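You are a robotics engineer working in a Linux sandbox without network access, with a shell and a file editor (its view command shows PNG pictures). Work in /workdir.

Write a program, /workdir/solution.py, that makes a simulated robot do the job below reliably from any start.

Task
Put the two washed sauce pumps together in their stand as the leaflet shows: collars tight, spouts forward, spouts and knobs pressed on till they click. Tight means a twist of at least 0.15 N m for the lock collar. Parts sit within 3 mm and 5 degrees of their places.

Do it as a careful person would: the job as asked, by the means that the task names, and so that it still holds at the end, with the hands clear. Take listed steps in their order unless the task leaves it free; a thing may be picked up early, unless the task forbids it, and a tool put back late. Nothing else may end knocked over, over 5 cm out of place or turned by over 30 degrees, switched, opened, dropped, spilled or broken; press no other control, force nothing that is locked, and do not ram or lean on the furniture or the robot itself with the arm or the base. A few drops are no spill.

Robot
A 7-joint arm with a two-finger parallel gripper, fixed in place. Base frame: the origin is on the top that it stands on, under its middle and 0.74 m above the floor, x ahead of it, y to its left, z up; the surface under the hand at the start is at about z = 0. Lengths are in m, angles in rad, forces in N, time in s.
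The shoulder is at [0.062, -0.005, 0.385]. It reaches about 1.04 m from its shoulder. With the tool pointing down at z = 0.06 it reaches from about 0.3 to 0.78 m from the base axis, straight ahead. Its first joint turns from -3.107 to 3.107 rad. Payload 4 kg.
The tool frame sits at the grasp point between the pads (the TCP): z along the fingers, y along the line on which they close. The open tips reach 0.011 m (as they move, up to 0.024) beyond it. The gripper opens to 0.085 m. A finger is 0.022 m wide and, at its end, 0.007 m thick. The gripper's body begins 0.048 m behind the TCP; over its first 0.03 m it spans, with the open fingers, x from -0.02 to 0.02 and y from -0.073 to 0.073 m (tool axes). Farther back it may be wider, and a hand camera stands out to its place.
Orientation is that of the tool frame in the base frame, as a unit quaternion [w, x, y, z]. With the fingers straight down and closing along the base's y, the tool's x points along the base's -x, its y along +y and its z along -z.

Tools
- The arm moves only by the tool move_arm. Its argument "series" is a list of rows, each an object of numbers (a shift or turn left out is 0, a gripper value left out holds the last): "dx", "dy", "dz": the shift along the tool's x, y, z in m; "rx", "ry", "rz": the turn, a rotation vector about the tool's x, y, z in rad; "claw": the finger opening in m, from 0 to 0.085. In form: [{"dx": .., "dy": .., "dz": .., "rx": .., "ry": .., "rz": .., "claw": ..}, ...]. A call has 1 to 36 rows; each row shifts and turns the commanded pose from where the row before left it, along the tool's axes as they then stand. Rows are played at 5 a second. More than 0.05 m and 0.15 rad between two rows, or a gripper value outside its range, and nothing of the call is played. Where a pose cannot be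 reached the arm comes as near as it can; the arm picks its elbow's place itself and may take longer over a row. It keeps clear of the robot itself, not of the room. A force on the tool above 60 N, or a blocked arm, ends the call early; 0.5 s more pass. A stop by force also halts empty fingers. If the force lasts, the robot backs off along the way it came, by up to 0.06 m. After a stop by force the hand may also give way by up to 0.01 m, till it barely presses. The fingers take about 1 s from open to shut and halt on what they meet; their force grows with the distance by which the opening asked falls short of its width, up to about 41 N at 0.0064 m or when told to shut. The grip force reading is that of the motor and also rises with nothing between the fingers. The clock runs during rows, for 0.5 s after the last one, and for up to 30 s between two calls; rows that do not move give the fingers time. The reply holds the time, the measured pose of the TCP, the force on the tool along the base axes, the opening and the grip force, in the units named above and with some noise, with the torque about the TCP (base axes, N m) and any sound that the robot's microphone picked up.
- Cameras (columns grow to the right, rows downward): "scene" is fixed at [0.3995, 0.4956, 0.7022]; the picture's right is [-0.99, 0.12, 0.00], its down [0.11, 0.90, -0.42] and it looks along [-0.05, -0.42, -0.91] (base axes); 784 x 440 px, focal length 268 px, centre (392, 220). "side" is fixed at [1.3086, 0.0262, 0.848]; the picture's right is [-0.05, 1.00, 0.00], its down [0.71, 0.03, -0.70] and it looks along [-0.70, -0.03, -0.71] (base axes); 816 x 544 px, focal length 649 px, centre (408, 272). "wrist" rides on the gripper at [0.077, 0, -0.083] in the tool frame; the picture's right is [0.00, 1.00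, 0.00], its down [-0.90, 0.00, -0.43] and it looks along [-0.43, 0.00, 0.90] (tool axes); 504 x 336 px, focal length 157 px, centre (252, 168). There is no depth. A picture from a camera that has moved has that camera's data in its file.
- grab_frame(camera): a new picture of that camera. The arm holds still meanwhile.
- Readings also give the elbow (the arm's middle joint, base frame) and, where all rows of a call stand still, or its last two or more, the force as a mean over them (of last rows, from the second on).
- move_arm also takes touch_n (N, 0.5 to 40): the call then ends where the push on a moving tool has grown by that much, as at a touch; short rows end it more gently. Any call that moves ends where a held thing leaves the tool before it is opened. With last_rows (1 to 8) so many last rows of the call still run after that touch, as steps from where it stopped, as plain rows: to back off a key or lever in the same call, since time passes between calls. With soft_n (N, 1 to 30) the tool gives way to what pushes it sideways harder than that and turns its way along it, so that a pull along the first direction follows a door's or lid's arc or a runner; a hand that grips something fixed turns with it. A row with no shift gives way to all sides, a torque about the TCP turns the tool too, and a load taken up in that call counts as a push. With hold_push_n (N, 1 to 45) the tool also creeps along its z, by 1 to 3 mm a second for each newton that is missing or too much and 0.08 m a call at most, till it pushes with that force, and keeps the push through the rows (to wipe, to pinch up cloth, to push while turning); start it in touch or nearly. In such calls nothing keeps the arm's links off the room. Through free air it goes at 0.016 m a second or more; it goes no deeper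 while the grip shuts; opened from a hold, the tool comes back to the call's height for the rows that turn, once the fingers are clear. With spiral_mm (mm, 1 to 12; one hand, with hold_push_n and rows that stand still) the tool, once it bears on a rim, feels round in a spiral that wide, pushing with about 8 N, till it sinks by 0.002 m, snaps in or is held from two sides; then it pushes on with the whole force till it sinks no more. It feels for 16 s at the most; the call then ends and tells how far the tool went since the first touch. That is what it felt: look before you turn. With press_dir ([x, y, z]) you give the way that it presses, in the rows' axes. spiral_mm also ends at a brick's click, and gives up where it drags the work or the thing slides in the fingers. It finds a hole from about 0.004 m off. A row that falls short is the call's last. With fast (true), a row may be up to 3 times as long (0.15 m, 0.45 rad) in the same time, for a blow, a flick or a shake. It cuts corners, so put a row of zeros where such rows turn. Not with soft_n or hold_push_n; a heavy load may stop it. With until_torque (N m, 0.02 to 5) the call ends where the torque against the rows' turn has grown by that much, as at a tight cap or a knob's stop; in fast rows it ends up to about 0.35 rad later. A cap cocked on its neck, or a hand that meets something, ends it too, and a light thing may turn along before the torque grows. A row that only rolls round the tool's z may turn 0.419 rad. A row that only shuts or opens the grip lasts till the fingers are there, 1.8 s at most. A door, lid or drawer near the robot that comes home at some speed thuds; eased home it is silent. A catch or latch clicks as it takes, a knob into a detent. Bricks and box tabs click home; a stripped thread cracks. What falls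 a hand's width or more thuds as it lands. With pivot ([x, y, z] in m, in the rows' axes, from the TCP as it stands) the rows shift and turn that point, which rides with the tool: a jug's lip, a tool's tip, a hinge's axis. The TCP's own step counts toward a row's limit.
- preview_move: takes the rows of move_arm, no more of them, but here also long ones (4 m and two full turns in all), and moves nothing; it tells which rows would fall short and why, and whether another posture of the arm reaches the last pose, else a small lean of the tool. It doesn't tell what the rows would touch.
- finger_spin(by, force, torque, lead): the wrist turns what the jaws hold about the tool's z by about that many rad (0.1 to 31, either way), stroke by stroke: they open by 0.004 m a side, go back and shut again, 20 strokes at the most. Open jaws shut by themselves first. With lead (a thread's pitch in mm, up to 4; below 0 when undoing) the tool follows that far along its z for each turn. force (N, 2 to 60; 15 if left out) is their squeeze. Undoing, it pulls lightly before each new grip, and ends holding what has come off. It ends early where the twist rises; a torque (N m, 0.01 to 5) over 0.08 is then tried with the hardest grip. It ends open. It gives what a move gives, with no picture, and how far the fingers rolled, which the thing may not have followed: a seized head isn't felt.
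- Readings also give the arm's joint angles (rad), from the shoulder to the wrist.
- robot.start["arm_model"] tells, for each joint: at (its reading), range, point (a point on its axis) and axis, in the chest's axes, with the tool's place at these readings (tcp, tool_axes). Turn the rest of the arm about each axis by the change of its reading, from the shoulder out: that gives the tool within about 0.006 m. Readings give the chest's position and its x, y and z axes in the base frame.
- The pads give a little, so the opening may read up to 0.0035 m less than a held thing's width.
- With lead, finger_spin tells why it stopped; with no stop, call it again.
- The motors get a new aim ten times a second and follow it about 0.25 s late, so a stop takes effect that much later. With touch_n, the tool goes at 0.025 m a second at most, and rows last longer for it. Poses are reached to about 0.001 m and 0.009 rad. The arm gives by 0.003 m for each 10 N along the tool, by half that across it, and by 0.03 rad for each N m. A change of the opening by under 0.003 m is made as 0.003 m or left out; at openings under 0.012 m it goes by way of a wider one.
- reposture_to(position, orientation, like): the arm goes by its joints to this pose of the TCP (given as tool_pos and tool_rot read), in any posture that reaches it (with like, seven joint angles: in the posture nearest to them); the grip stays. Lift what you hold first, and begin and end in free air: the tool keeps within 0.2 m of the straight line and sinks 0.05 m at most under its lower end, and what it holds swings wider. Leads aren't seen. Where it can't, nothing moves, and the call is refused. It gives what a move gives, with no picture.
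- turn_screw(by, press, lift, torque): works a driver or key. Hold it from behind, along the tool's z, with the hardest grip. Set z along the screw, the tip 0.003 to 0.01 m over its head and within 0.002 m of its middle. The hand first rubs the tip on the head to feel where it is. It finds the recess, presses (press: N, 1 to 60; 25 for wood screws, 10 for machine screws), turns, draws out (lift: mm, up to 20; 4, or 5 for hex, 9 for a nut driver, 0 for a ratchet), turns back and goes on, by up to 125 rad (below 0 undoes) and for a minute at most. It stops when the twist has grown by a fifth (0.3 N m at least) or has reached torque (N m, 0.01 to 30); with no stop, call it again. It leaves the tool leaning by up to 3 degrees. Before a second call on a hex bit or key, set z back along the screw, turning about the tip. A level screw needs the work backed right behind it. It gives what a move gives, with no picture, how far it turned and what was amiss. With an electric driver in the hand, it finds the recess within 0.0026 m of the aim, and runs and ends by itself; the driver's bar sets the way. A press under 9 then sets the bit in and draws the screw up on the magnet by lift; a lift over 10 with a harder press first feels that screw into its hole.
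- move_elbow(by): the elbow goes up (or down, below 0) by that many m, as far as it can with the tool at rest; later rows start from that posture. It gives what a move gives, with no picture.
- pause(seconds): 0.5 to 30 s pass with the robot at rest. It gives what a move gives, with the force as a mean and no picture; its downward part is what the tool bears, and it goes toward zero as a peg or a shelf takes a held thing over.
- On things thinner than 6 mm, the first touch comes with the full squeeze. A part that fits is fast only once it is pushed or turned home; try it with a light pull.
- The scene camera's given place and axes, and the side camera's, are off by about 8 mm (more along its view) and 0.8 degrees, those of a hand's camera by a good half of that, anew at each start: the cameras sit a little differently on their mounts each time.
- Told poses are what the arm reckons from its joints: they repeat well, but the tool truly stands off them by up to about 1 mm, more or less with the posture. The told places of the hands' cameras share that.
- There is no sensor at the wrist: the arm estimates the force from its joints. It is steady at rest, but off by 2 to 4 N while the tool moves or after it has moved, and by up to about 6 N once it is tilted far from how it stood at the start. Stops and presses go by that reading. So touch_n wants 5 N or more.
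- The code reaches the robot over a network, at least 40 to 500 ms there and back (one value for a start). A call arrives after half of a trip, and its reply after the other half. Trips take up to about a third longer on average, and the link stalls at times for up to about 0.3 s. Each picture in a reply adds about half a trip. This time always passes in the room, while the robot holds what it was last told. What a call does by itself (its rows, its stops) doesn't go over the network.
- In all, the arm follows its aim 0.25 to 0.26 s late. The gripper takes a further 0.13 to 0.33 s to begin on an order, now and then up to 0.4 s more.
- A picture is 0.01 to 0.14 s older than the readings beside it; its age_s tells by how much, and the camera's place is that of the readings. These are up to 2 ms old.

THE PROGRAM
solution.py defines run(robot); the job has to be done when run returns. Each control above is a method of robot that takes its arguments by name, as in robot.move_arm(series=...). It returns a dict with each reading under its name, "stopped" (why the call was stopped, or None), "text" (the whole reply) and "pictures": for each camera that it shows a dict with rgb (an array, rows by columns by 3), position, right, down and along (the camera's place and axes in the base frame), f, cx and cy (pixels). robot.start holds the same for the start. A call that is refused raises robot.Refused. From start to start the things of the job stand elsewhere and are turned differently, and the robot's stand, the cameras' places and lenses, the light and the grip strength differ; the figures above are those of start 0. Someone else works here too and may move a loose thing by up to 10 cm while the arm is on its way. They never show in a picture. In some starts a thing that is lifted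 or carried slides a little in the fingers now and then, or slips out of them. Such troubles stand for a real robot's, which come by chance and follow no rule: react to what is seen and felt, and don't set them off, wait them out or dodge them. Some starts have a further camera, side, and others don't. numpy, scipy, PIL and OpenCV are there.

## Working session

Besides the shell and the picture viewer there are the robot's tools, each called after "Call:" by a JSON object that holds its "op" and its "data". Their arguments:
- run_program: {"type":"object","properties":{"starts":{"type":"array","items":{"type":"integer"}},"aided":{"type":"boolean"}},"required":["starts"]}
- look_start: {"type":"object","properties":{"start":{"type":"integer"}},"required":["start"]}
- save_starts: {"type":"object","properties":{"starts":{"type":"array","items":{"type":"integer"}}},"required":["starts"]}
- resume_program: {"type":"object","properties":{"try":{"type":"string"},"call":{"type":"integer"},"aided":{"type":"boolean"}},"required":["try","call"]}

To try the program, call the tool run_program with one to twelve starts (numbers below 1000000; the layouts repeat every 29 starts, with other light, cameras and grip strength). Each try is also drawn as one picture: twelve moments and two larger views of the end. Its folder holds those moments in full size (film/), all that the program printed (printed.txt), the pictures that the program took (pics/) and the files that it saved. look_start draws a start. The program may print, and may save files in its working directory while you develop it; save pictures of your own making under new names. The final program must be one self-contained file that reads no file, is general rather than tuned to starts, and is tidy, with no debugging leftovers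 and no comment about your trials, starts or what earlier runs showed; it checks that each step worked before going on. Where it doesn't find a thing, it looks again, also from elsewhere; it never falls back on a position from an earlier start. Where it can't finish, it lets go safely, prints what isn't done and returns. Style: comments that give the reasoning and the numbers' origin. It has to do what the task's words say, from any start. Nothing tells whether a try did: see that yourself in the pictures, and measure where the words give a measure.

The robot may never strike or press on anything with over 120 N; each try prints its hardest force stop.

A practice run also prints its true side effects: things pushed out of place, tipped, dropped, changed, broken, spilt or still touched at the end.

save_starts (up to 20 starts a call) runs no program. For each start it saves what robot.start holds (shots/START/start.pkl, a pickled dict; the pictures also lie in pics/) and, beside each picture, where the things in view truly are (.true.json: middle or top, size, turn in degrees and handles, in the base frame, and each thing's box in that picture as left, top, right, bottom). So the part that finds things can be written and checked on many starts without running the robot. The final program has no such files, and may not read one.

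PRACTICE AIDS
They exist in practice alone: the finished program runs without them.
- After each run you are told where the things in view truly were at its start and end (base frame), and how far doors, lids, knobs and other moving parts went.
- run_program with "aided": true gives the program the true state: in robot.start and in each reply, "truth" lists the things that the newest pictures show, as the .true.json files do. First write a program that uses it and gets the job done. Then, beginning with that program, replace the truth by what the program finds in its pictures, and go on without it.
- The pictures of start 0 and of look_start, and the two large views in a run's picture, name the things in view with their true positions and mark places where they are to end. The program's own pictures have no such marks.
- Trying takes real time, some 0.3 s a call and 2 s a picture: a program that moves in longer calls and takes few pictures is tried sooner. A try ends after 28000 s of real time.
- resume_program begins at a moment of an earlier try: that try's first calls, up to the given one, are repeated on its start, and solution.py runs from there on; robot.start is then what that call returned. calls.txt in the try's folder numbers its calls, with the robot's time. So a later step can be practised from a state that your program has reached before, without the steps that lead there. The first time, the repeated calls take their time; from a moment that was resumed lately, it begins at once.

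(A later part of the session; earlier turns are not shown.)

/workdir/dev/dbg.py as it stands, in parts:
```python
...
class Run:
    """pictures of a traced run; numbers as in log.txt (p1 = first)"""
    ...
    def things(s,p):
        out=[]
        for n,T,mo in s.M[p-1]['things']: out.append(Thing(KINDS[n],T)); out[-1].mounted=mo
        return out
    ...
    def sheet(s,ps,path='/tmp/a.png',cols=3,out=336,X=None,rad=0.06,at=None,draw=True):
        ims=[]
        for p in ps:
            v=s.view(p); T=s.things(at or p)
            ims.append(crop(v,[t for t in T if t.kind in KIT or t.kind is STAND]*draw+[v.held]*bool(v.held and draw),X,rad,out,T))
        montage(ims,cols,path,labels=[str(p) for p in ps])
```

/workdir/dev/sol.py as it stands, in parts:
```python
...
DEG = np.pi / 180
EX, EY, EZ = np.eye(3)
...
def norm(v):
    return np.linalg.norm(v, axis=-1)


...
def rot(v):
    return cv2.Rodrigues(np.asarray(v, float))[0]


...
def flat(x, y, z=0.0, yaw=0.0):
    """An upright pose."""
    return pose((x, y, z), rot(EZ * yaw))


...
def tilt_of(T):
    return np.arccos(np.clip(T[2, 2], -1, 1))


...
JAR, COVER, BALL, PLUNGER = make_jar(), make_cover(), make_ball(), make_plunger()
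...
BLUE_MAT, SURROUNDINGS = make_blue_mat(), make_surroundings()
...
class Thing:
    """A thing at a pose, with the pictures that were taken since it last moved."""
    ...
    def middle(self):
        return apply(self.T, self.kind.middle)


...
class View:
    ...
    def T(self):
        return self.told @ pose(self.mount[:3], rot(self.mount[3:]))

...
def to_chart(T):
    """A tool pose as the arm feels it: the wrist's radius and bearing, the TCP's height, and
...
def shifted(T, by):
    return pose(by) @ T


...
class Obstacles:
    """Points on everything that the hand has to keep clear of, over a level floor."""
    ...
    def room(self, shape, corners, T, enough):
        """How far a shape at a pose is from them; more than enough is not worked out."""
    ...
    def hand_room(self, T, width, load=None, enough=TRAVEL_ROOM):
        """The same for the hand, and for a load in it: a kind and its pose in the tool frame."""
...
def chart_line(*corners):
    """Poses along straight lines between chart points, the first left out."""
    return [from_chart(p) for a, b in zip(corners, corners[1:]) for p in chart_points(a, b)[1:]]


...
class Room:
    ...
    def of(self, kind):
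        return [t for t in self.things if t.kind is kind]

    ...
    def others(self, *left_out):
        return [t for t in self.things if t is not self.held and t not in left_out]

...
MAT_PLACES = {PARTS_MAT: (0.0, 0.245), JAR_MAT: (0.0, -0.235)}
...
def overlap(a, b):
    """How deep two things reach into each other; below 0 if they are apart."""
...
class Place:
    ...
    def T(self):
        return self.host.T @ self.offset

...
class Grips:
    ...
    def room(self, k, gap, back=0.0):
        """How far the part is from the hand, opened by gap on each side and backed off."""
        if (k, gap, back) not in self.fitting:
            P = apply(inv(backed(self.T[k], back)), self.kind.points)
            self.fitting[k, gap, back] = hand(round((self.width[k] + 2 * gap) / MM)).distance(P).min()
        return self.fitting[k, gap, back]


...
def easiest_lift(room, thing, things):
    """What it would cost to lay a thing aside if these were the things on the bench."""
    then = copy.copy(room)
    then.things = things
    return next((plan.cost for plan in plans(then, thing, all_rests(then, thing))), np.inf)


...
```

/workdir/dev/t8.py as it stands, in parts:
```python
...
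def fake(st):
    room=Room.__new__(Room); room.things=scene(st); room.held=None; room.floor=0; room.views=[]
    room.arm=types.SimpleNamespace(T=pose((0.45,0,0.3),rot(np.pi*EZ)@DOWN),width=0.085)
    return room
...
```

```bash
cd /workdir && awk '($1>=906 && $1<=932)' runs/037_start176/moves.txt | cut -c1-200; awk '($1>=114 && $1<=128)' runs/037_start183/moves.txt | cut -c1-200; grep -h -B3 -A1 "snap" runs/03[5-7]*/moves.txt | grep "move_arm 4 .*snap\|hold_push.*snap" | sed 's/.*move_arm//; s/ M .*//' | awk '{print $1,$3,$NF}' | sort | awk '{k=$1" "$2; n[k]++} END{for(k in n) print k,n[k]}'; grep -h "move_arm 4 .*snap" runs/03[1-7]*/moves.txt | cut -c1-120
```

```text
906 1589.4 move_arm 3  [428.0 -345.9 201.8] F [-0.3, 1.0, -0.4] M [-0.05, 0.05, -0.11] w10.9 e [0.29, -0.15, 0.71] j [1.6, -0.1, 0.9, 0.1]   
907 1592.1 move_arm 9  [426.5 -342.1 201.0] F [-0.6, 0.3, 0.7] M [0.03, 0.0, -0.03] w10.9 e [0.25, -0.18, 0.71] j [1.6, 0.0, 0.9, 0.7]   
908 1593.5 pause 0 {'seconds': 0.5} [426.4 -342.1 201.0] F [-0.7, 0.3, 0.7] M [0.07, -0.01, -0.03] w10.9 e [0.25, -0.18, 0.71] j [1.6, 0.0, 0.9, 0.7]   
910 1595.8 move_arm 3  [427.0 -341.3 205.2] F [-1.2, -0.4, 1.0] M [0.15, -0.14, -0.01] w10.9 e [0.25, -0.18, 0.71] j [1.6, 0.0, 0.9, 0.7]   
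911 1596.9 move_arm 1  [427.0 -341.5 205.3] F [-1.2, -0.5, 1.1] M [0.14, -0.11, -0.02] w10.9 e [0.25, -0.18, 0.71] j [1.6, 0.0, 0.9, 0.7]   
912 1599.0 move_arm 5 {'touch_n': 7} [427.6 -341.9 191.2] F [-0.3, -0.4, 1.6] M [0.13, -0.2, -0.09] w10.9 e [0.26, -0.18, 0.71] j [1.6, 0.0, 0.9, 0.7]  stopped in row 5: the force on the tool changed 
913 1601.7 move_arm 9 {'hold_push_n': 32} [429.9 -343.6 189.6] F [-5.2, 5.0, 32.3] M [0.32, 0.1, -0.04] w11.2 e [0.26, -0.19, 0.71] j [1.6, 0.0, 0.9, 0.7]   
914 1604.3 move_arm 9 {'hold_push_n': 45} [431.0 -343.9 185.2] F [-6.1, 6.8, 44.1] M [0.35, 0.34, -0.17] w11.2 e [0.26, -0.19, 0.71] j [1.6, 0.0, 0.8, 0.7]   
915 1606.0 move_arm 4  [429.4 -342.7 177.0] F [-2.1, 2.8, 2.9] M [0.01, 0.07, -0.05] w10.9 e [0.26, -0.19, 0.7] j [1.6, 0.0, 0.8, 0.7] snap stopped in row 4: the force on the tool passed its limit at 
916 1607.7 move_arm 4  [431.0 -343.6 207.1] F [-0.4, 1.0, -3.1] M [-0.03, -0.2, -0.19] w10.9 e [0.25, -0.18, 0.71] j [1.6, 0.0, 0.9, 0.7]   
917 1609.4 move_arm 4  [431.0 -343.9 236.6] F [-1.5, 1.6, -5.3] M [-0.04, -0.4, -0.04] w10.9 e [0.24, -0.17, 0.72] j [1.5, 0.0, 1.0, 0.7]   
919 1612.3 move_arm 8  [426.3 -351.4 238.7] F [-4.1, -6.6, -1.9] M [-0.65, -0.03, 0.93] w13.6 e [0.27, -0.14, 0.72] j [1.5, -0.1, 1.0, 0.0]   
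920 1614.1 move_arm 13 {'touch_n': 7} [426.2 -354.4 231.7] F [-2.5, -3.1, -7.2] M [-0.33, 0.19, 0.73] w12.2 e [0.28, -0.14, 0.72] j [1.5, -0.1, 1.0, 0.0]  stopped in row 4: the force on the tool chang
921 1616.0 move_arm 1  [425.9 -354.2 231.9] F [-0.3, -0.3, 0.4] M [0.28, -0.04, -0.05] w22.4 e [0.28, -0.14, 0.72] j [1.5, -0.1, 1.0, 0.0]   
922 1617.9 move_arm 5  [432.1 -349.0 289.3] F [-1.1, 0.2, 1.2] M [0.08, -0.19, -0.12] w22.4 e [0.26, -0.13, 0.73] j [1.4, -0.1, 1.1, 0.0]   
924 1620.5 move_arm 6  [401.0 -327.0 282.9] F [-2.6, -0.1, 0.6] M [0.26, -0.37, 0.1] w22.4 e [0.17, -0.07, 0.78] j [2.0, -0.2, 0.5, -0.1]   
925 1621.9 pause 0 {'seconds': 0.5} [401.1 -327.0 282.5] F [-2.6, 0.0, 0.5] M [0.23, -0.36, 0.1] w22.4 e [0.17, -0.07, 0.78] j [2.0, -0.2, 0.5, -0.1]   
928 1625.1 move_arm 6  [449.1 -325.7 287.4] F [-0.8, 0.2, 1.5] M [0.12, -0.1, -0.02] w22.4 e [0.31, -0.07, 0.72] j [1.4, 0.1, 1.2, -0.5]   
929 1626.5 pause 0 {'seconds': 0.5} [449.1 -325.8 287.6] F [-0.8, 0.1, 1.6] M [0.13, -0.08, -0.04] w22.4 e [0.31, -0.07, 0.72] j [1.4, 0.1, 1.2, -0.5]   
932 1650.4 move_arm 7  [349.3 -235.8 103.6] F [-0.3, 0.4, 0.2] M [0.09, -0.07, -0.02] w22.4 e [0.35, -0.02, 0.69] j [2.3, 0.1, -0.0, -0.7]   
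115 174.8 move_arm 3  [876.4 -262.4 139.0] F [-0.3, 1.5, 4.2] M [-0.13, 0.4, -0.22] w24.8 e [0.39, -0.26, 0.46] j [0.8, -1.1, 0.7, 1.9]   
116 176.0 pause 0 {'seconds': 0.5} [876.5 -262.3 139.2] F [-0.4, 1.5, 4.1] M [-0.12, 0.4, -0.22] w24.8 e [0.39, -0.25, 0.46] j [0.8, -1.1, 0.7, 1.9]   
118 179.8 move_arm 14 {'touch_n': 11} [921.7 -244.0 110.7] F [-1.0, -0.1, 3.0] M [0.0, 0.14, -0.11] w24.8 e [0.41, -0.22, 0.4] j [0.5, -1.1, 0.7, 1.7]   
119 180.7 move_arm 1  [921.6 -245.4 112.4] F [-1.0, 1.6, 2.4] M [-0.09, 0.1, -0.27] w24.8 e [0.41, -0.22, 0.4] j [0.5, -1.1, 0.7, 1.7]   
120 181.6 move_arm 1  [920.4 -244.2 110.4] F [0.3, 1.1, 4.0] M [-0.05, 0.45, -0.1] w24.8 e [0.42, -0.23, 0.4] j [0.5, -1.1, 0.7, 1.7]   
121 182.4 move_arm 1  [921.8 -244.7 112.9] F [0.1, 1.0, 1.6] M [0.08, 0.14, -0.1] w24.8 e [0.42, -0.22, 0.4] j [0.5, -1.1, 0.7, 1.7]   
122 184.1 move_arm 1  [921.7 -244.8 112.8] F [-0.4, 1.7, 1.4] M [0.11, 0.1, -0.22] w2.8 e [0.42, -0.23, 0.4] j [0.5, -1.1, 0.7, 1.7]   
123 185.6 move_arm 5  [921.1 -244.5 156.9] F [0.3, 1.9, 1.5] M [-0.02, 0.2, -0.24] w0.0 e [0.41, -0.22, 0.44] j [0.6, -1.1, 0.7, 1.6]  stopped in row 5: the held thing left the tool; the commanded pos
124 186.9 move_arm 1  [921.3 -244.5 157.4] F [0.0, 1.6, 2.0] M [0.0, 0.24, -0.19] w20.0 e [0.41, -0.22, 0.44] j [0.6, -1.1, 0.7, 1.6]   
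126 189.2 move_arm 6  [819.9 -266.0 161.9] F [-0.1, 1.0, 1.0] M [0.1, 0.09, -0.03] w20.0 e [0.4, -0.15, 0.59] j [1.1, -1.0, 0.4, 1.2]   
127 190.4 pause 0 {'seconds': 0.5} [820.1 -265.8 161.8] F [-0.2, 1.0, 0.8] M [0.14, 0.07, -0.02] w20.0 e [0.4, -0.15, 0.59] j [1.1, -1.0, 0.4, 1.2]   
4 58.7 1
4 -7.6 1
4 -8.3 1
4 -342.7 1
9 45} 8
4 54.7 1
9 32} 67
794 1188.0 move_arm 4  [611.6 -8.3 176.6] F [-7.2, 1.9, 34.5] M [-0.1, 0.41, 0.01] w10.7 e [0.36, -0.11, 0.65] j [1.4, 0
974 1431.4 move_arm 4  [610.9 -7.6 176.5] F [-7.4, -1.1, 35.3] M [0.02, 0.36, -0.05] w10.8 e [0.37, -0.14, 0.64] j [1.4,
915 1606.0 move_arm 4  [429.4 -342.7 177.0] F [-2.1, 2.8, 2.9] M [0.01, 0.07, -0.05] w10.9 e [0.26, -0.19, 0.7] j [1.6, 
984 1410.3 move_arm 4  [540.4 54.7 176.2] F [-7.4, 4.1, 36.1] M [-0.31, -0.04, 0.13] w10.8 e [0.33, 0.01, 0.71] j [1.7, 
1138 1586.5 move_arm 4  [542.2 58.7 176.0] F [-5.0, -1.0, 36.0] M [0.2, 0.4, 0.02] w10.8 e [0.34, -0.05, 0.69] j [1.6, 0
```

```bash
cd /workdir && grep -B3 -A3 "move_arm 4 .*snap" runs/03[1-6]*/moves.txt | sed 's/runs.//; s/.moves.txt//; s/ e \[.*\]//' | cut -c1-150; echo; grep -B1 -A3 "45} .*snap" runs/03[5-7]*/moves.txt | sed 's/runs.//; s/.moves.txt//; s/ e \[.*\]//' | cut -c1-150 | head -50
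```

```text
036_start175-791 1181.7 move_arm 5 {'touch_n': 7} [608.8 -8.4 190.5] F [-0.9, 2.7, 4.6] M [-0.22, -0.04, 0.13] w10.7  stopped in row 5: the force on t
036_start175-792 1184.2 move_arm 9 {'hold_push_n': 32} [612.1 -7.5 189.0] F [-6.9, 2.1, 31.8] M [-0.12, -0.14, -0.01] w11.3   
036_start175-793 1186.6 move_arm 9 {'hold_push_n': 45} [612.9 -6.9 185.4] F [-9.3, 3.7, 43.9] M [-0.32, 0.1, 0.0] w11.3   
036_start175:794 1188.0 move_arm 4  [611.6 -8.3 176.6] F [-7.2, 1.9, 34.5] M [-0.1, 0.41, 0.01] w10.7 snap  
036_start175-795 1188.9 move_arm 1  [611.5 -8.4 176.7] F [-3.8, 2.8, 22.5] M [-0.09, 0.2, 0.01] w10.7   
036_start175-796 1189.7 move_arm 1  [611.3 -8.4 176.7] F [-1.2, 3.0, 15.6] M [-0.08, 0.08, 0.0] w10.7   
036_start175-797 1190.5 move_arm 1  [611.2 -8.4 176.8] F [0.8, 3.2, 10.4] M [-0.1, 0.03, 0.03] w10.7   
--
036_start190-971 1425.1 move_arm 5 {'touch_n': 7} [607.6 -7.4 191.6] F [-0.4, 0.1, 0.6] M [-0.19, 0.04, 0.0] w10.8  stopped in row 5: the force on the
036_start190-972 1427.5 move_arm 9 {'hold_push_n': 32} [611.2 -6.4 189.6] F [-5.2, 0.2, 31.0] M [-0.21, -0.02, -0.08] w11.2   
036_start190-973 1430.0 move_arm 9 {'hold_push_n': 45} [612.0 -6.3 185.1] F [-7.6, 1.2, 44.4] M [-0.2, 0.25, -0.05] w11.2   
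036_start190:974 1431.4 move_arm 4  [610.9 -7.6 176.5] F [-7.4, -1.1, 35.3] M [0.02, 0.36, -0.05] w10.8 snap  
036_start190-975 1432.2 move_arm 1  [610.6 -7.7 176.6] F [-2.1, 0.6, 20.6] M [-0.02, 0.14, -0.09] w10.8   
036_start190-976 1433.0 move_arm 1  [610.4 -7.6 176.6] F [0.4, 0.0, 12.1] M [-0.02, 0.03, -0.07] w10.8   
036_start190-977 1433.8 move_arm 1  [610.1 -7.3 176.6] F [2.3, 0.2, 6.8] M [-0.04, -0.04, -0.03] w10.8   

035_start171-630 1101.2 move_arm 9 {'hold_push_n': 32} [576.6 -50.2 231.9] F [-1.8, 3.3, 31.4] M [-0.43, 0.25, 0.06] w0.0   
035_start171:631 1103.9 move_arm 9 {'hold_push_n': 45} [576.8 -50.3 231.4] F [-6.4, 3.6, 45.5] M [-0.38, 0.29, 0.01] w0.0 snap  
035_start171-632 1104.9 move_arm 1  [576.9 -50.2 231.6] F [1.3, 1.6, 26.5] M [-0.21, 0.22, 0.09] w0.0   
035_start171-633 1105.9 move_arm 1  [575.8 -50.4 231.6] F [1.6, 1.0, 18.9] M [-0.27, 0.19, 0.14] w0.0   
035_start171-634 1107.0 move_arm 1  [575.2 -50.2 231.8] F [3.1, 0.9, 11.7] M [-0.29, 0.16, 0.12] w0.0   
--
035_start189-885 1393.6 move_arm 9 {'hold_push_n': 32} [540.1 57.2 185.9] F [-2.8, -3.4, 30.3] M [0.55, 0.53, 0.05] w10.8   
035_start189:886 1396.2 move_arm 9 {'hold_push_n': 45} [539.0 55.8 176.3] F [-8.6, -3.5, 44.4] M [0.14, 0.28, 0.1] w10.8 snap  
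035_start189-887 1397.1 move_arm 1  [538.6 56.1 176.5] F [-3.3, -2.8, 23.1] M [0.23, 0.16, -0.02] w10.8   
035_start189-888 1398.0 move_arm 1  [538.5 55.7 176.6] F [-1.5, -1.9, 13.6] M [0.28, -0.05, -0.01] w10.8   
035_start189-889 1398.9 move_arm 1  [538.3 55.4 176.8] F [0.5, -1.0, 5.6] M [0.28, -0.12, -0.04] w10.8   
--
036_start173-925 1333.3 move_arm 9 {'hold_push_n': 32} [574.5 -49.5 186.0] F [-8.1, 1.7, 32.0] M [0.47, 0.19, 0.02] w11.3   
036_start173:926 1335.7 move_arm 9 {'hold_push_n': 45} [574.6 -48.6 177.1] F [-13.4, 1.1, 44.1] M [0.51, 0.21, 0.09] w10.7 snap  
036_start173-927 1336.5 move_arm 1  [573.7 -48.6 176.8] F [-8.1, 0.9, 27.2] M [0.56, 0.18, -0.08] w10.7   
036_start173-928 1337.2 move_arm 1  [573.4 -48.9 176.8] F [-6.1, 0.8, 18.1] M [0.52, -0.01, -0.02] w10.7   
036_start173-929 1338.1 move_arm 1  [573.4 -49.0 176.9] F [-4.3, 0.6, 13.7] M [0.44, -0.09, 0.02] w10.7   
--
036_start184-808 1358.7 move_arm 9 {'hold_push_n': 32} [546.1 58.5 189.2] F [-3.9, -2.3, 27.6] M [0.32, 0.43, -0.08] w11.3   
036_start184:809 1361.3 move_arm 9 {'hold_push_n': 45} [546.0 58.9 186.8] F [-9.8, -3.1, 40.1] M [0.45, 0.45, -0.05] w10.9 snap  
036_start184-810 1362.3 move_arm 1  [545.8 58.9 186.8] F [-5.1, -2.6, 22.3] M [0.54, 0.12, -0.05] w10.9   
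036_start184-811 1363.2 move_arm 1  [545.5 58.7 186.9] F [-2.3, -2.3, 13.2] M [0.56, 0.02, -0.05] w10.9   
036_start184-812 1364.2 move_arm 1  [544.7 58.5 186.8] F [-1.1, -2.7, 7.4] M [0.66, -0.04, -0.05] w10.9   
--
036_start191-638 1002.7 move_arm 9 {'hold_push_n': 32} [573.1 -49.5 232.7] F [-7.0, -0.1, 31.5] M [0.14, 0.01, 0.0] w0.0   
036_start191:639 1005.2 move_arm 9 {'hold_push_n': 45} [573.7 -50.1 231.6] F [-9.6, 1.1, 44.1] M [0.19, 0.0, -0.07] w0.0 snap  
036_start191-640 1006.0 move_arm 1  [572.8 -49.7 231.8] F [-4.9, 0.2, 26.5] M [0.04, -0.01, 0.0] w0.0   
036_start191-641 1006.9 move_arm 1  [572.4 -49.4 231.9] F [-2.0, -1.0, 14.9] M [0.04, -0.14, -0.01] w0.0   
036_start191-642 1007.8 move_arm 1  [572.4 -49.4 231.9] F [-1.8, -1.0, 9.7] M [0.15, -0.28, -0.01] w0.0   
--
036_start191-986 1492.9 move_arm 9 {'hold_push_n': 32} [609.7 -13.9 186.1] F [-7.9, 0.1, 31.7] M [0.38, -0.06, -0.02] w11.2   
036_start191:987 1495.4 move_arm 9 {'hold_push_n': 45} [608.9 -14.5 176.8] F [-14.5, 1.6, 44.6] M [0.33, 0.17, -0.15] w10.7 snap  
036_start191-988 1496.2 move_arm 1  [608.6 -14.2 176.8] F [-7.8, -0.5, 26.1] M [0.4, 0.09, -0.16] w10.7   
036_start191-989 1497.1 move_arm 1  [608.4 -14.1 176.9] F [-4.0, 0.0, 15.6] M [0.44, -0.08, -0.18] w10.7   
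036_start191-990 1498.0 move_arm 1  [608.5 -14.0 176.9] F [-3.4, -0.4, 10.8] M [0.4, -0.12, -0.17] w10.7   
--
036_start191-1177 1749.8 move_arm 9 {'hold_push_n': 32} [541.6 56.9 186.2] F [-5.8, 0.0, 30.8] M [0.11, 0.17, 0.05] w11.2   
036_start191:1178 1752.2 move_arm 9 {'hold_push_n': 45} [540.6 56.6 176.7] F [-12.2, -2.2, 44.5] M [0.1, 0.19, 0.03] w10.7 snap  
036_start191-1179 1753.1 move_arm 1  [540.0 56.0 176.9] F [-8.1, -1.4, 24.8] M [0.27, -0.14, -0.05] w10.7   
036_start191-1180 1753.9 move_arm 1  [540.0 56.3 177.0] F [-4.5, -1.9, 13.2] M [0.2, -0.31, -0.07] w10.7   
036_start191-1181 1754.8 move_arm 1  [539.7 55.8 177.0] F [-2.3, -0.6, 7.4] M [0.27, -0.34, -0.07] w10.7   
--
037_start176-672 1197.6 move_arm 9 {'hold_push_n': 32} [372.5 -342.1 232.9] F [-3.4, 4.2, 31.8] M [0.09, 0.24, -0.05] w0.0   
037_start176:673 1200.3 move_arm 9 {'hold_push_n': 45} [372.6 -343.0 231.6] F [-4.5, 6.0, 44.8] M [0.17, 0.37, -0.17] w0.0 snap  
037_start176-674 1201.4 move_arm 1  [372.4 -342.7 231.7] F [-1.4, 0.5, 24.9] M [0.16, 0.13, -0.13] w0.0   
037_start176-675 1202.5 move_arm 1  [371.8 -342.7 232.0] F [-0.5, -0.1, 15.0] M [0.21, 0.0, -0.13] w0.0   
037_start176-676 1203.5 move_arm 1  [371.7 -342.3 232.1] F [-0.5, -0.7, 10.4] M [0.25, -0.13, -0.17] w0.0   
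```

```bash
cd /workdir && for f in runs/03[0-7]*/log.txt; do awk -v f=$f '/ seen /{s=$0} / plan /{p=$0} /RECOVER the part slipped/{print substr(f,6,12), $1, "|", substr(s,index(s,"seen")+5,38), "|", substr(p,index(p,"plan"),28); h=1} /hunted/&&h{print "      ->", substr($0,index($0,"hunted")+7,150); h=0}' $f; done; grep -h "plan.* w3 " runs/0[23]*/log.txt | awk '{print $8}' | sort | uniq -c
```

```text
031_start164 662 | valve [699.9 85.2 11.0] y12 t0.0 err[0 | plan 2.5 w14 lean 0/0 open 3
      -> ['valve [334.7 351.2 11.0] y115 t0.0 err[0.7 -1.8 0.0]', 'valve [698.8 84.6 11.0] y98 t0.0 err[-0.2 0.6 0.0]']
031_start186 156 | jar [847.2 -271.0 61.6] y-179 t0.8 err | plan 2.1 w58 lean 30/30 open
      -> ['jar [846.3 -270.1 61.7] y-180 t0.7 err[0.3 -0.1 -0.3]']
031_start186 225 | cover [675.1 -227.8 63.1] y38 t0.6 err | plan 0.0 w62 lean 1/1 open 8
      -> ['cover [596.8 -427.4 25.7] y122 t81.2 err[0.8 -0.4 0.7]', 'cover [676.0 -227.2 62.7] y38 t0.7 err[0.0 -0.2 -0.3]']
034_start170 81 | jar [596.3 209.5 53.9] y51 t0.2 err[0. | plan 0.0 w58 lean 0/0 open 8
      -> ['jar [843.4 -119.6 62.0] y57 t1.0 err[-1.6 -1.6 0.0]', 'jar [666.8 245.3 51.9] y24 t178.9 err[0.8 -0.7 -2.1]']
035_start170 289 | plunger [363.0 118.0 76.6] y-104 t0.4  | plan 0.0 w12 lean 0/1 open 3
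      -> ['plunger [322.0 158.4 74.8] y128 t0.4 err[1.0 -1.6 -2.2]', 'plunger [361.6 118.7 75.6] y-76 t1.2 err[-0.4 0.7 -1.4]']
035_start170 360 | plunger [321.0 159.8 75.8] y21 t0.5 er | plan 0.0 w12 lean 0/1 open 3
      -> ['plunger [321.3 159.7 75.9] y-71 t5.0 err[0.3 -0.3 -1.1]']
035_start171 836 | valve [350.3 237.4 19.0] y114 t0.0 err | plan 2.6 w14 lean 0/0 open 3
      -> ['valve [584.5 232.7 11.0] y85 t0.0 err[0.5 -2.3 0.0]', 'valve [417.8 209.1 19.0] y49 t0.0 err[-0.2 -0.9 0.0]']
035_start171 1063 | spout [222.0 325.1 13.1] y87 t107.7 b0 | plan 14.6 w30 lean 48/60 ope
      -> ['spout [314.0 232.8 21.1] y46 t107.7']
037_start177 121 | jar [708.4 -16.1 59.9] y48 t12.1 err[- | plan 0.1 w58 lean 12/0 open 
      -> ['jar [838.4 -134.6 60.6] y155 t0.8 err[-0.6 -0.6 -1.4]', 'jar [578.7 -37.2 61.8] y45 t0.4 err[-2.3 0.8 -0.2]']
037_start181 794 | spout [292.3 360.3 13.1] y164 t107.7 e | plan 15.0 w30 lean 33/75 ope
      -> ['spout [348.7 307.8 16.1] y119 t99.7 err[-1.3 -1.2 0.1]']
037_start183 123 | jar [944.3 -265.7 54.0] y-158 t0.6 err | plan 18.0 w3 lean 60/60 open
      -> ['jar [960.2 -323.9 53.5] y-154 t1.1 err[0.2 -0.9 -0.5]']
037_start185 149 | cover [717.9 -264.5 63.1] y45 t0.9 err | plan 0.7 w62 lean 16/15 open
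      -> ['cover [903.5 -153.0 62.5] y-142 t0.4 err[-0.5 -1.0 -0.5]', 'cover [718.7 -264.0 62.4] y44 t0.2 err[-0.3 -0.0 -0.6]']
037_start185 766 | valve [305.1 405.1 11.0] y40 t0.0 err[ | plan 2.6 w14 lean 0/0 open 3
      -> ['valve [339.4 395.5 6.9] y113 t90.0 err[-0.6 -0.5 -0.1]']
037_start185 941 | spout [351.3 232.1 21.1] y-166 t107.7  | plan 13.8 w30 lean 48/60 ope
      -> ['spout [179.7 -37.2 13.1] y167 t107.7', 'spout [402.1 207.6 21.1] y-164 t107.7 err[1.1 0.6 0.1]']
      7 15/15
      2 16/15
      3 25/30
      1 27/30
      2 28/30
      2 30/30
      5 31/30
      2 36/45
      1 37/45
      2 39/45
      2 60/60
```

```bash
cd /workdir && grep -A8 "plan.* w3 lean 60/60" runs/0[23][0-6]*/log.txt | cut -c1-160; cat > /tmp/q.py <<'E'
from dbg import *
R=Run('037_start183')
for p in (23,24,25,26,27,28,50): print(p,R.M[p-1]['n'],[(t['centre'],t.get('tilt'),t.get('yaw')) for t in R.M[p-1]['truth'] if 'jar' in t['name']])
R.sheet([24,25,50],cols=2,out=330)
E
dev/py /tmp/q.py
```

```text
23 107 [([0.653, -0.037, 0.062], 0, 135.0), ([0.944, -0.265, 0.054], 0, 113.0)]
24 117 [([0.653, -0.037, 0.062], 0, 135.0), ([0.944, -0.265, 0.054], 0, 113.0)]
25 128 [([0.653, -0.037, 0.062], 0, 135.0), ([0.945, -0.273, 0.054], 0, 118.0)]
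26 132 [([0.653, -0.037, 0.062], 0, 135.0), ([0.945, -0.273, 0.054], 0, 118.0)]
27 137 [([0.653, -0.037, 0.062], 0, 135.0), ([0.96, -0.323, 0.054], 0, 117.0)]
28 141 [([0.653, -0.037, 0.062], 0, 135.0), ([0.96, -0.323, 0.054], 0, 117.0)]
50 235 [([0.653, -0.037, 0.062], 0, 135.0), ([0.96, -0.323, 0.054], 0, 117.0)]
```

View /tmp/a.png

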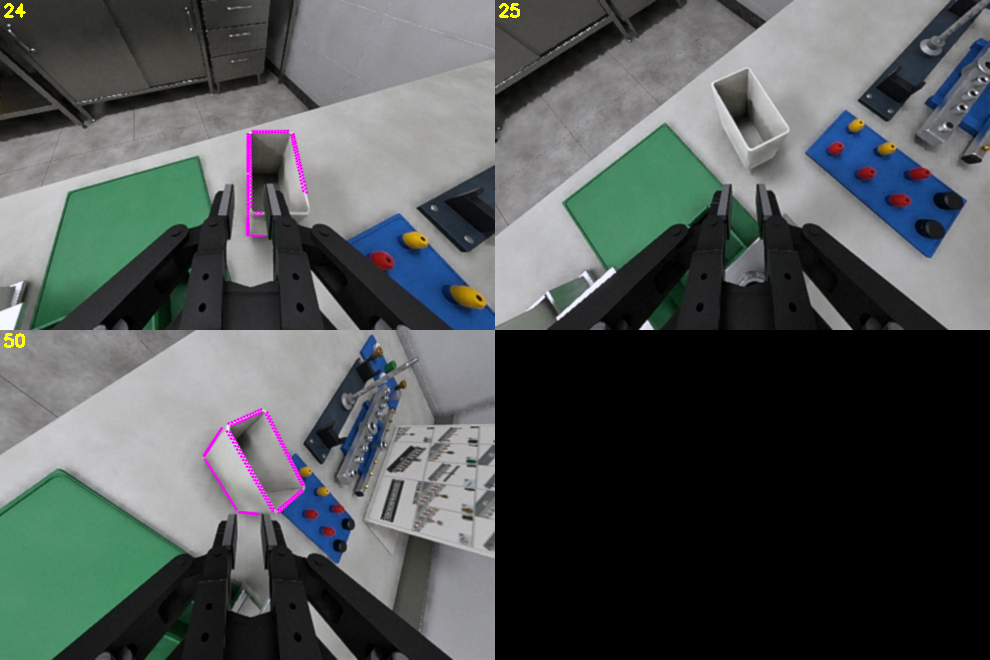

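```bash
cd /workdir && awk '($1>=126 && $1<=146)' runs/037_start183/moves.txt | cut -c1-150; cat > /tmp/q.py <<'E'
from dbg import *
R=Run('037_start183')
jar=Thing(JAR,flat(0.945,-0.273,0,(118+90)*DEG)); obs=Obstacles([jar])
for a,b in ((25,26),(26,27),(27,28)):
    A,B=R.M[a-1]['tool'],R.M[b-1]['tool']
    print(a,b,[int(1000*obs.hand_room(T,0.02,enough=0.08)) for T in chart_line(to_chart(A),to_chart(B))])
E
dev/py /tmp/q.py
```

```text
126 189.2 move_arm 6  [819.9 -266.0 161.9] F [-0.1, 1.0, 1.0] M [0.1, 0.09, -0.03] w20.0 e [0.4, -0.15, 0.59] j [1.1, -1.0, 0.4, 1.2]   
127 190.4 pause 0 {'seconds': 0.5} [820.1 -265.8 161.8] F [-0.2, 1.0, 0.8] M [0.14, 0.07, -0.02] w20.0 e [0.4, -0.15, 0.59] j [1.1, -1.0, 0.4, 1.2]   
130 193.6 move_arm 9  [858.9 -166.2 158.9] F [0.8, -0.3, 1.4] M [0.41, -0.03, -0.18] w20.0 e [0.45, 0.1, 0.51] j [1.0, -0.4, 0.6, 0.7]   
131 194.8 pause 0 {'seconds': 0.5} [858.8 -166.6 158.6] F [0.8, -0.4, 1.5] M [0.43, -0.06, -0.18] w20.0 e [0.45, 0.09, 0.51] j [1.0, -0.4, 0.6, 0.7]  
135 198.6 move_arm 12  [818.9 -270.8 162.2] F [0.8, 1.8, 1.4] M [-0.02, 0.08, -0.21] w20.0 e [0.41, -0.13, 0.58] j [1.1, -1.1, 0.5, 0.8]   
136 199.8 pause 0 {'seconds': 0.5} [818.9 -270.8 161.9] F [1.0, 1.8, 1.6] M [-0.01, 0.12, -0.22] w20.0 e [0.41, -0.13, 0.58] j [1.1, -1.1, 0.5, 0.8]  
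139 202.8 move_arm 9  [859.6 -171.6 162.2] F [0.5, -1.0, 0.6] M [0.42, -0.19, 0.16] w20.0 e [0.45, 0.1, 0.5] j [0.9, -0.6, 0.6, 0.2]   
140 204.0 pause 0 {'seconds': 0.5} [859.5 -171.6 162.0] F [0.5, -1.0, 0.6] M [0.41, -0.2, 0.15] w20.0 e [0.45, 0.1, 0.5] j [0.9, -0.6, 0.6, 0.2]   
143 208.8 move_arm 3  [877.9 -156.7 160.2] F [1.1, 0.2, 1.9] M [0.31, 0.06, -0.04] w20.0 e [0.46, 0.1, 0.48] j [0.8, -0.6, 0.7, 0.2]   
144 211.5 move_elbow 0 {'by': 0.3} [878.2 -156.8 161.2] F [0.7, 1.9, 1.0] M [0.08, 0.02, -0.08] w20.0 e [0.45, 0.04, 0.52] j [0.8, 0.2, 0.6, -0.2]   
146 212.9 move_arm 3  [888.2 -150.2 160.4] F [-0.4, -0.2, 0.4] M [0.31, -0.07, 0.07] w20.0 e [0.46, 0.04, 0.51] j [0.7, 0.2, 0.7, -0.2]   
25 26 [56, 55, 54, 54, 53, 54, 54, 55, 55, 56, 58, 59, 61, 62, 64, 66, 68, 70, 72, 75, 77, 80, 80, 80]
26 27 [80, 80, 77, 74, 72, 69, 67, 65, 63, 61, 59, 57, 56, 55, 54, 53, 53, 54, 54, 55, 55, 57, 57, 58]
27 28 [58, 57, 56, 55, 55, 54, 54, 54, 54, 55, 56, 57, 58, 60, 61, 64, 66, 68, 71, 73, 76, 79, 80, 80]
```

```bash
cd /workdir && cat dev/t8.py | head -30; cat > dev/t40.py <<'E'
from t8 import *
rng=np.random.default_rng(1); n=0;bad=0
for st in range(29):
    try: room=fake(st)
    except Exception as e: continue
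    stand=room.things[0]; room.things+=[Thing(SURROUNDINGS,stand.T),Thing(BLUE_MAT,stand.T@flat(-0.178,-0.539))]
    for t in room.of(JAR)+room.of(COVER):
        r=norm(t.middle[:2]); n+=1
        if r<0.87: continue
        T0=t.T; o=''
        for k in range(6):
            d=rot(EZ*(np.arctan2(t.middle[1],t.middle[0])+(k-2.5)*30*DEG))@EX*rng.uniform(.04,.1)
            t.T=shifted(T0,d); t.cramped=True
            if any(overlap(t,x)>0 for x in room.others(t) if x.kind not in MAT_PLACES): o+=' -'; continue
            ok=np.isfinite(easiest_lift(room,t,room.things)); o+=' %.2f%s'%(norm(t.middle[:2]),'' if ok else 'X'); bad+=not ok
        t.T=T0
        print(st,t.kind.name,'r%.2f t%d'%(r,tilt_of(t.T)/DEG),o,flush=True)
print(n,bad)
E
timeout 560 dev/py dev/t40.py
```

```text
from dbg import *
import time,sys,types
def fake(st):
    room=Room.__new__(Room); room.things=scene(st); room.held=None; room.floor=0; room.views=[]
    room.arm=types.SimpleNamespace(T=pose((0.45,0,0.3),rot(np.pi*EZ)@DOWN),width=0.085)
    return room
def lean(T): return np.arccos(np.clip(-T[2,2],-1,1))/DEG+.5
def desc(p,kind): 
    h=[h is p.hold for h in kind.holds].index(True)
    return '%.1f h%d %d/%d g%d/%d'%(p.cost-p.place.onward,h,lean(p.tool),lean(p.place.T@inv(p.part)@p.tool),round((p.opening-p.hold[2])*500),round((p.release-p.hold[2])*500))
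if __name__=='__main__':
  for st in map(int,sys.argv[1:]):
    room=fake(st); stand=room.things[0]; out=[]
    for t in list(room.things):
        if t.kind in KIT: square_up(t)
        if t.kind is VALVE and any(o.kind is VALVE and norm(o.middle-t.middle)<0.013 for o in room.things[:room.things.index(t)]): room.things.remove(t)
        if t.kind is COLLAR and t.T[2,2]<0: t.T=turned(COLLAR,t.T,rot(np.pi*EX))
    pumps=[Pump(room,stand,-0.0488,RED_KNOB),Pump(room,stand,0.0488,YELLOW_KNOB)]; T0=time.time()
    import sol
    def fake_move(room,thing,rests):
        p=next(sure_plans(room,thing,rests),None)
        out.append('  aside %s %s'%(thing.kind.name,p and (p.place.host.kind.name,int(tilt_of(p.place.T)/DEG),desc(p,thing.kind))))
        if p: thing.T=p.place.T
        return bool(p)
    sol.move_aside=fake_move; clear_round_stand(room,pumps)
    for kind0 in (JAR,COVER,BALL,PLUNGER,COLLAR,RING,None,VALVE,SPOUT):
        for pump in pumps:
            kind=kind0 or pump.knob; place=pump.place(kind)
            if not room.loose(kind): out.append('no '+kind.name); continue
            thing=min(room.loose(kind),key=lambda t:norm(t.middle-place.T[:3,3])); t0=time.time(); where=np.round(apply(inv(stand.T),thing.middle)[:2]*100).astype(int)
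python3.13: can't open file '/workdir/dev/dev/t40.py': [Errno 2] No such file or directory
```

```bash
cd /workdir && timeout 570 dev/py t40.py
```

```text
2 jar r0.94 t6  0.96X 1.00X 0.98X 1.03X 0.98X 0.95
2 jar r0.87 t8  - - - - - -
5 jar r0.88 t1  0.90 - 0.94 0.95 0.92 0.90
5 cover r0.97 t0  0.99 1.01 1.05 1.03 1.02 1.00
6 jar r0.88 t4  0.91 0.93 0.95 0.93 0.91 0.91
7 jar r0.88 t5  0.91 0.92 0.96 0.97 0.94 0.91
9 jar r0.98 t0  0.99X 1.03X 1.05X 1.03X 1.04X 1.01
10 cover r0.89 t0  - 0.93 0.98 0.96 0.95 0.92
11 cover r0.92 t0  0.93 0.98 0.99 1.00 0.95 0.94
12 jar r0.89 t0  0.91 0.92 0.98 0.98 0.96 0.91
56 10
```

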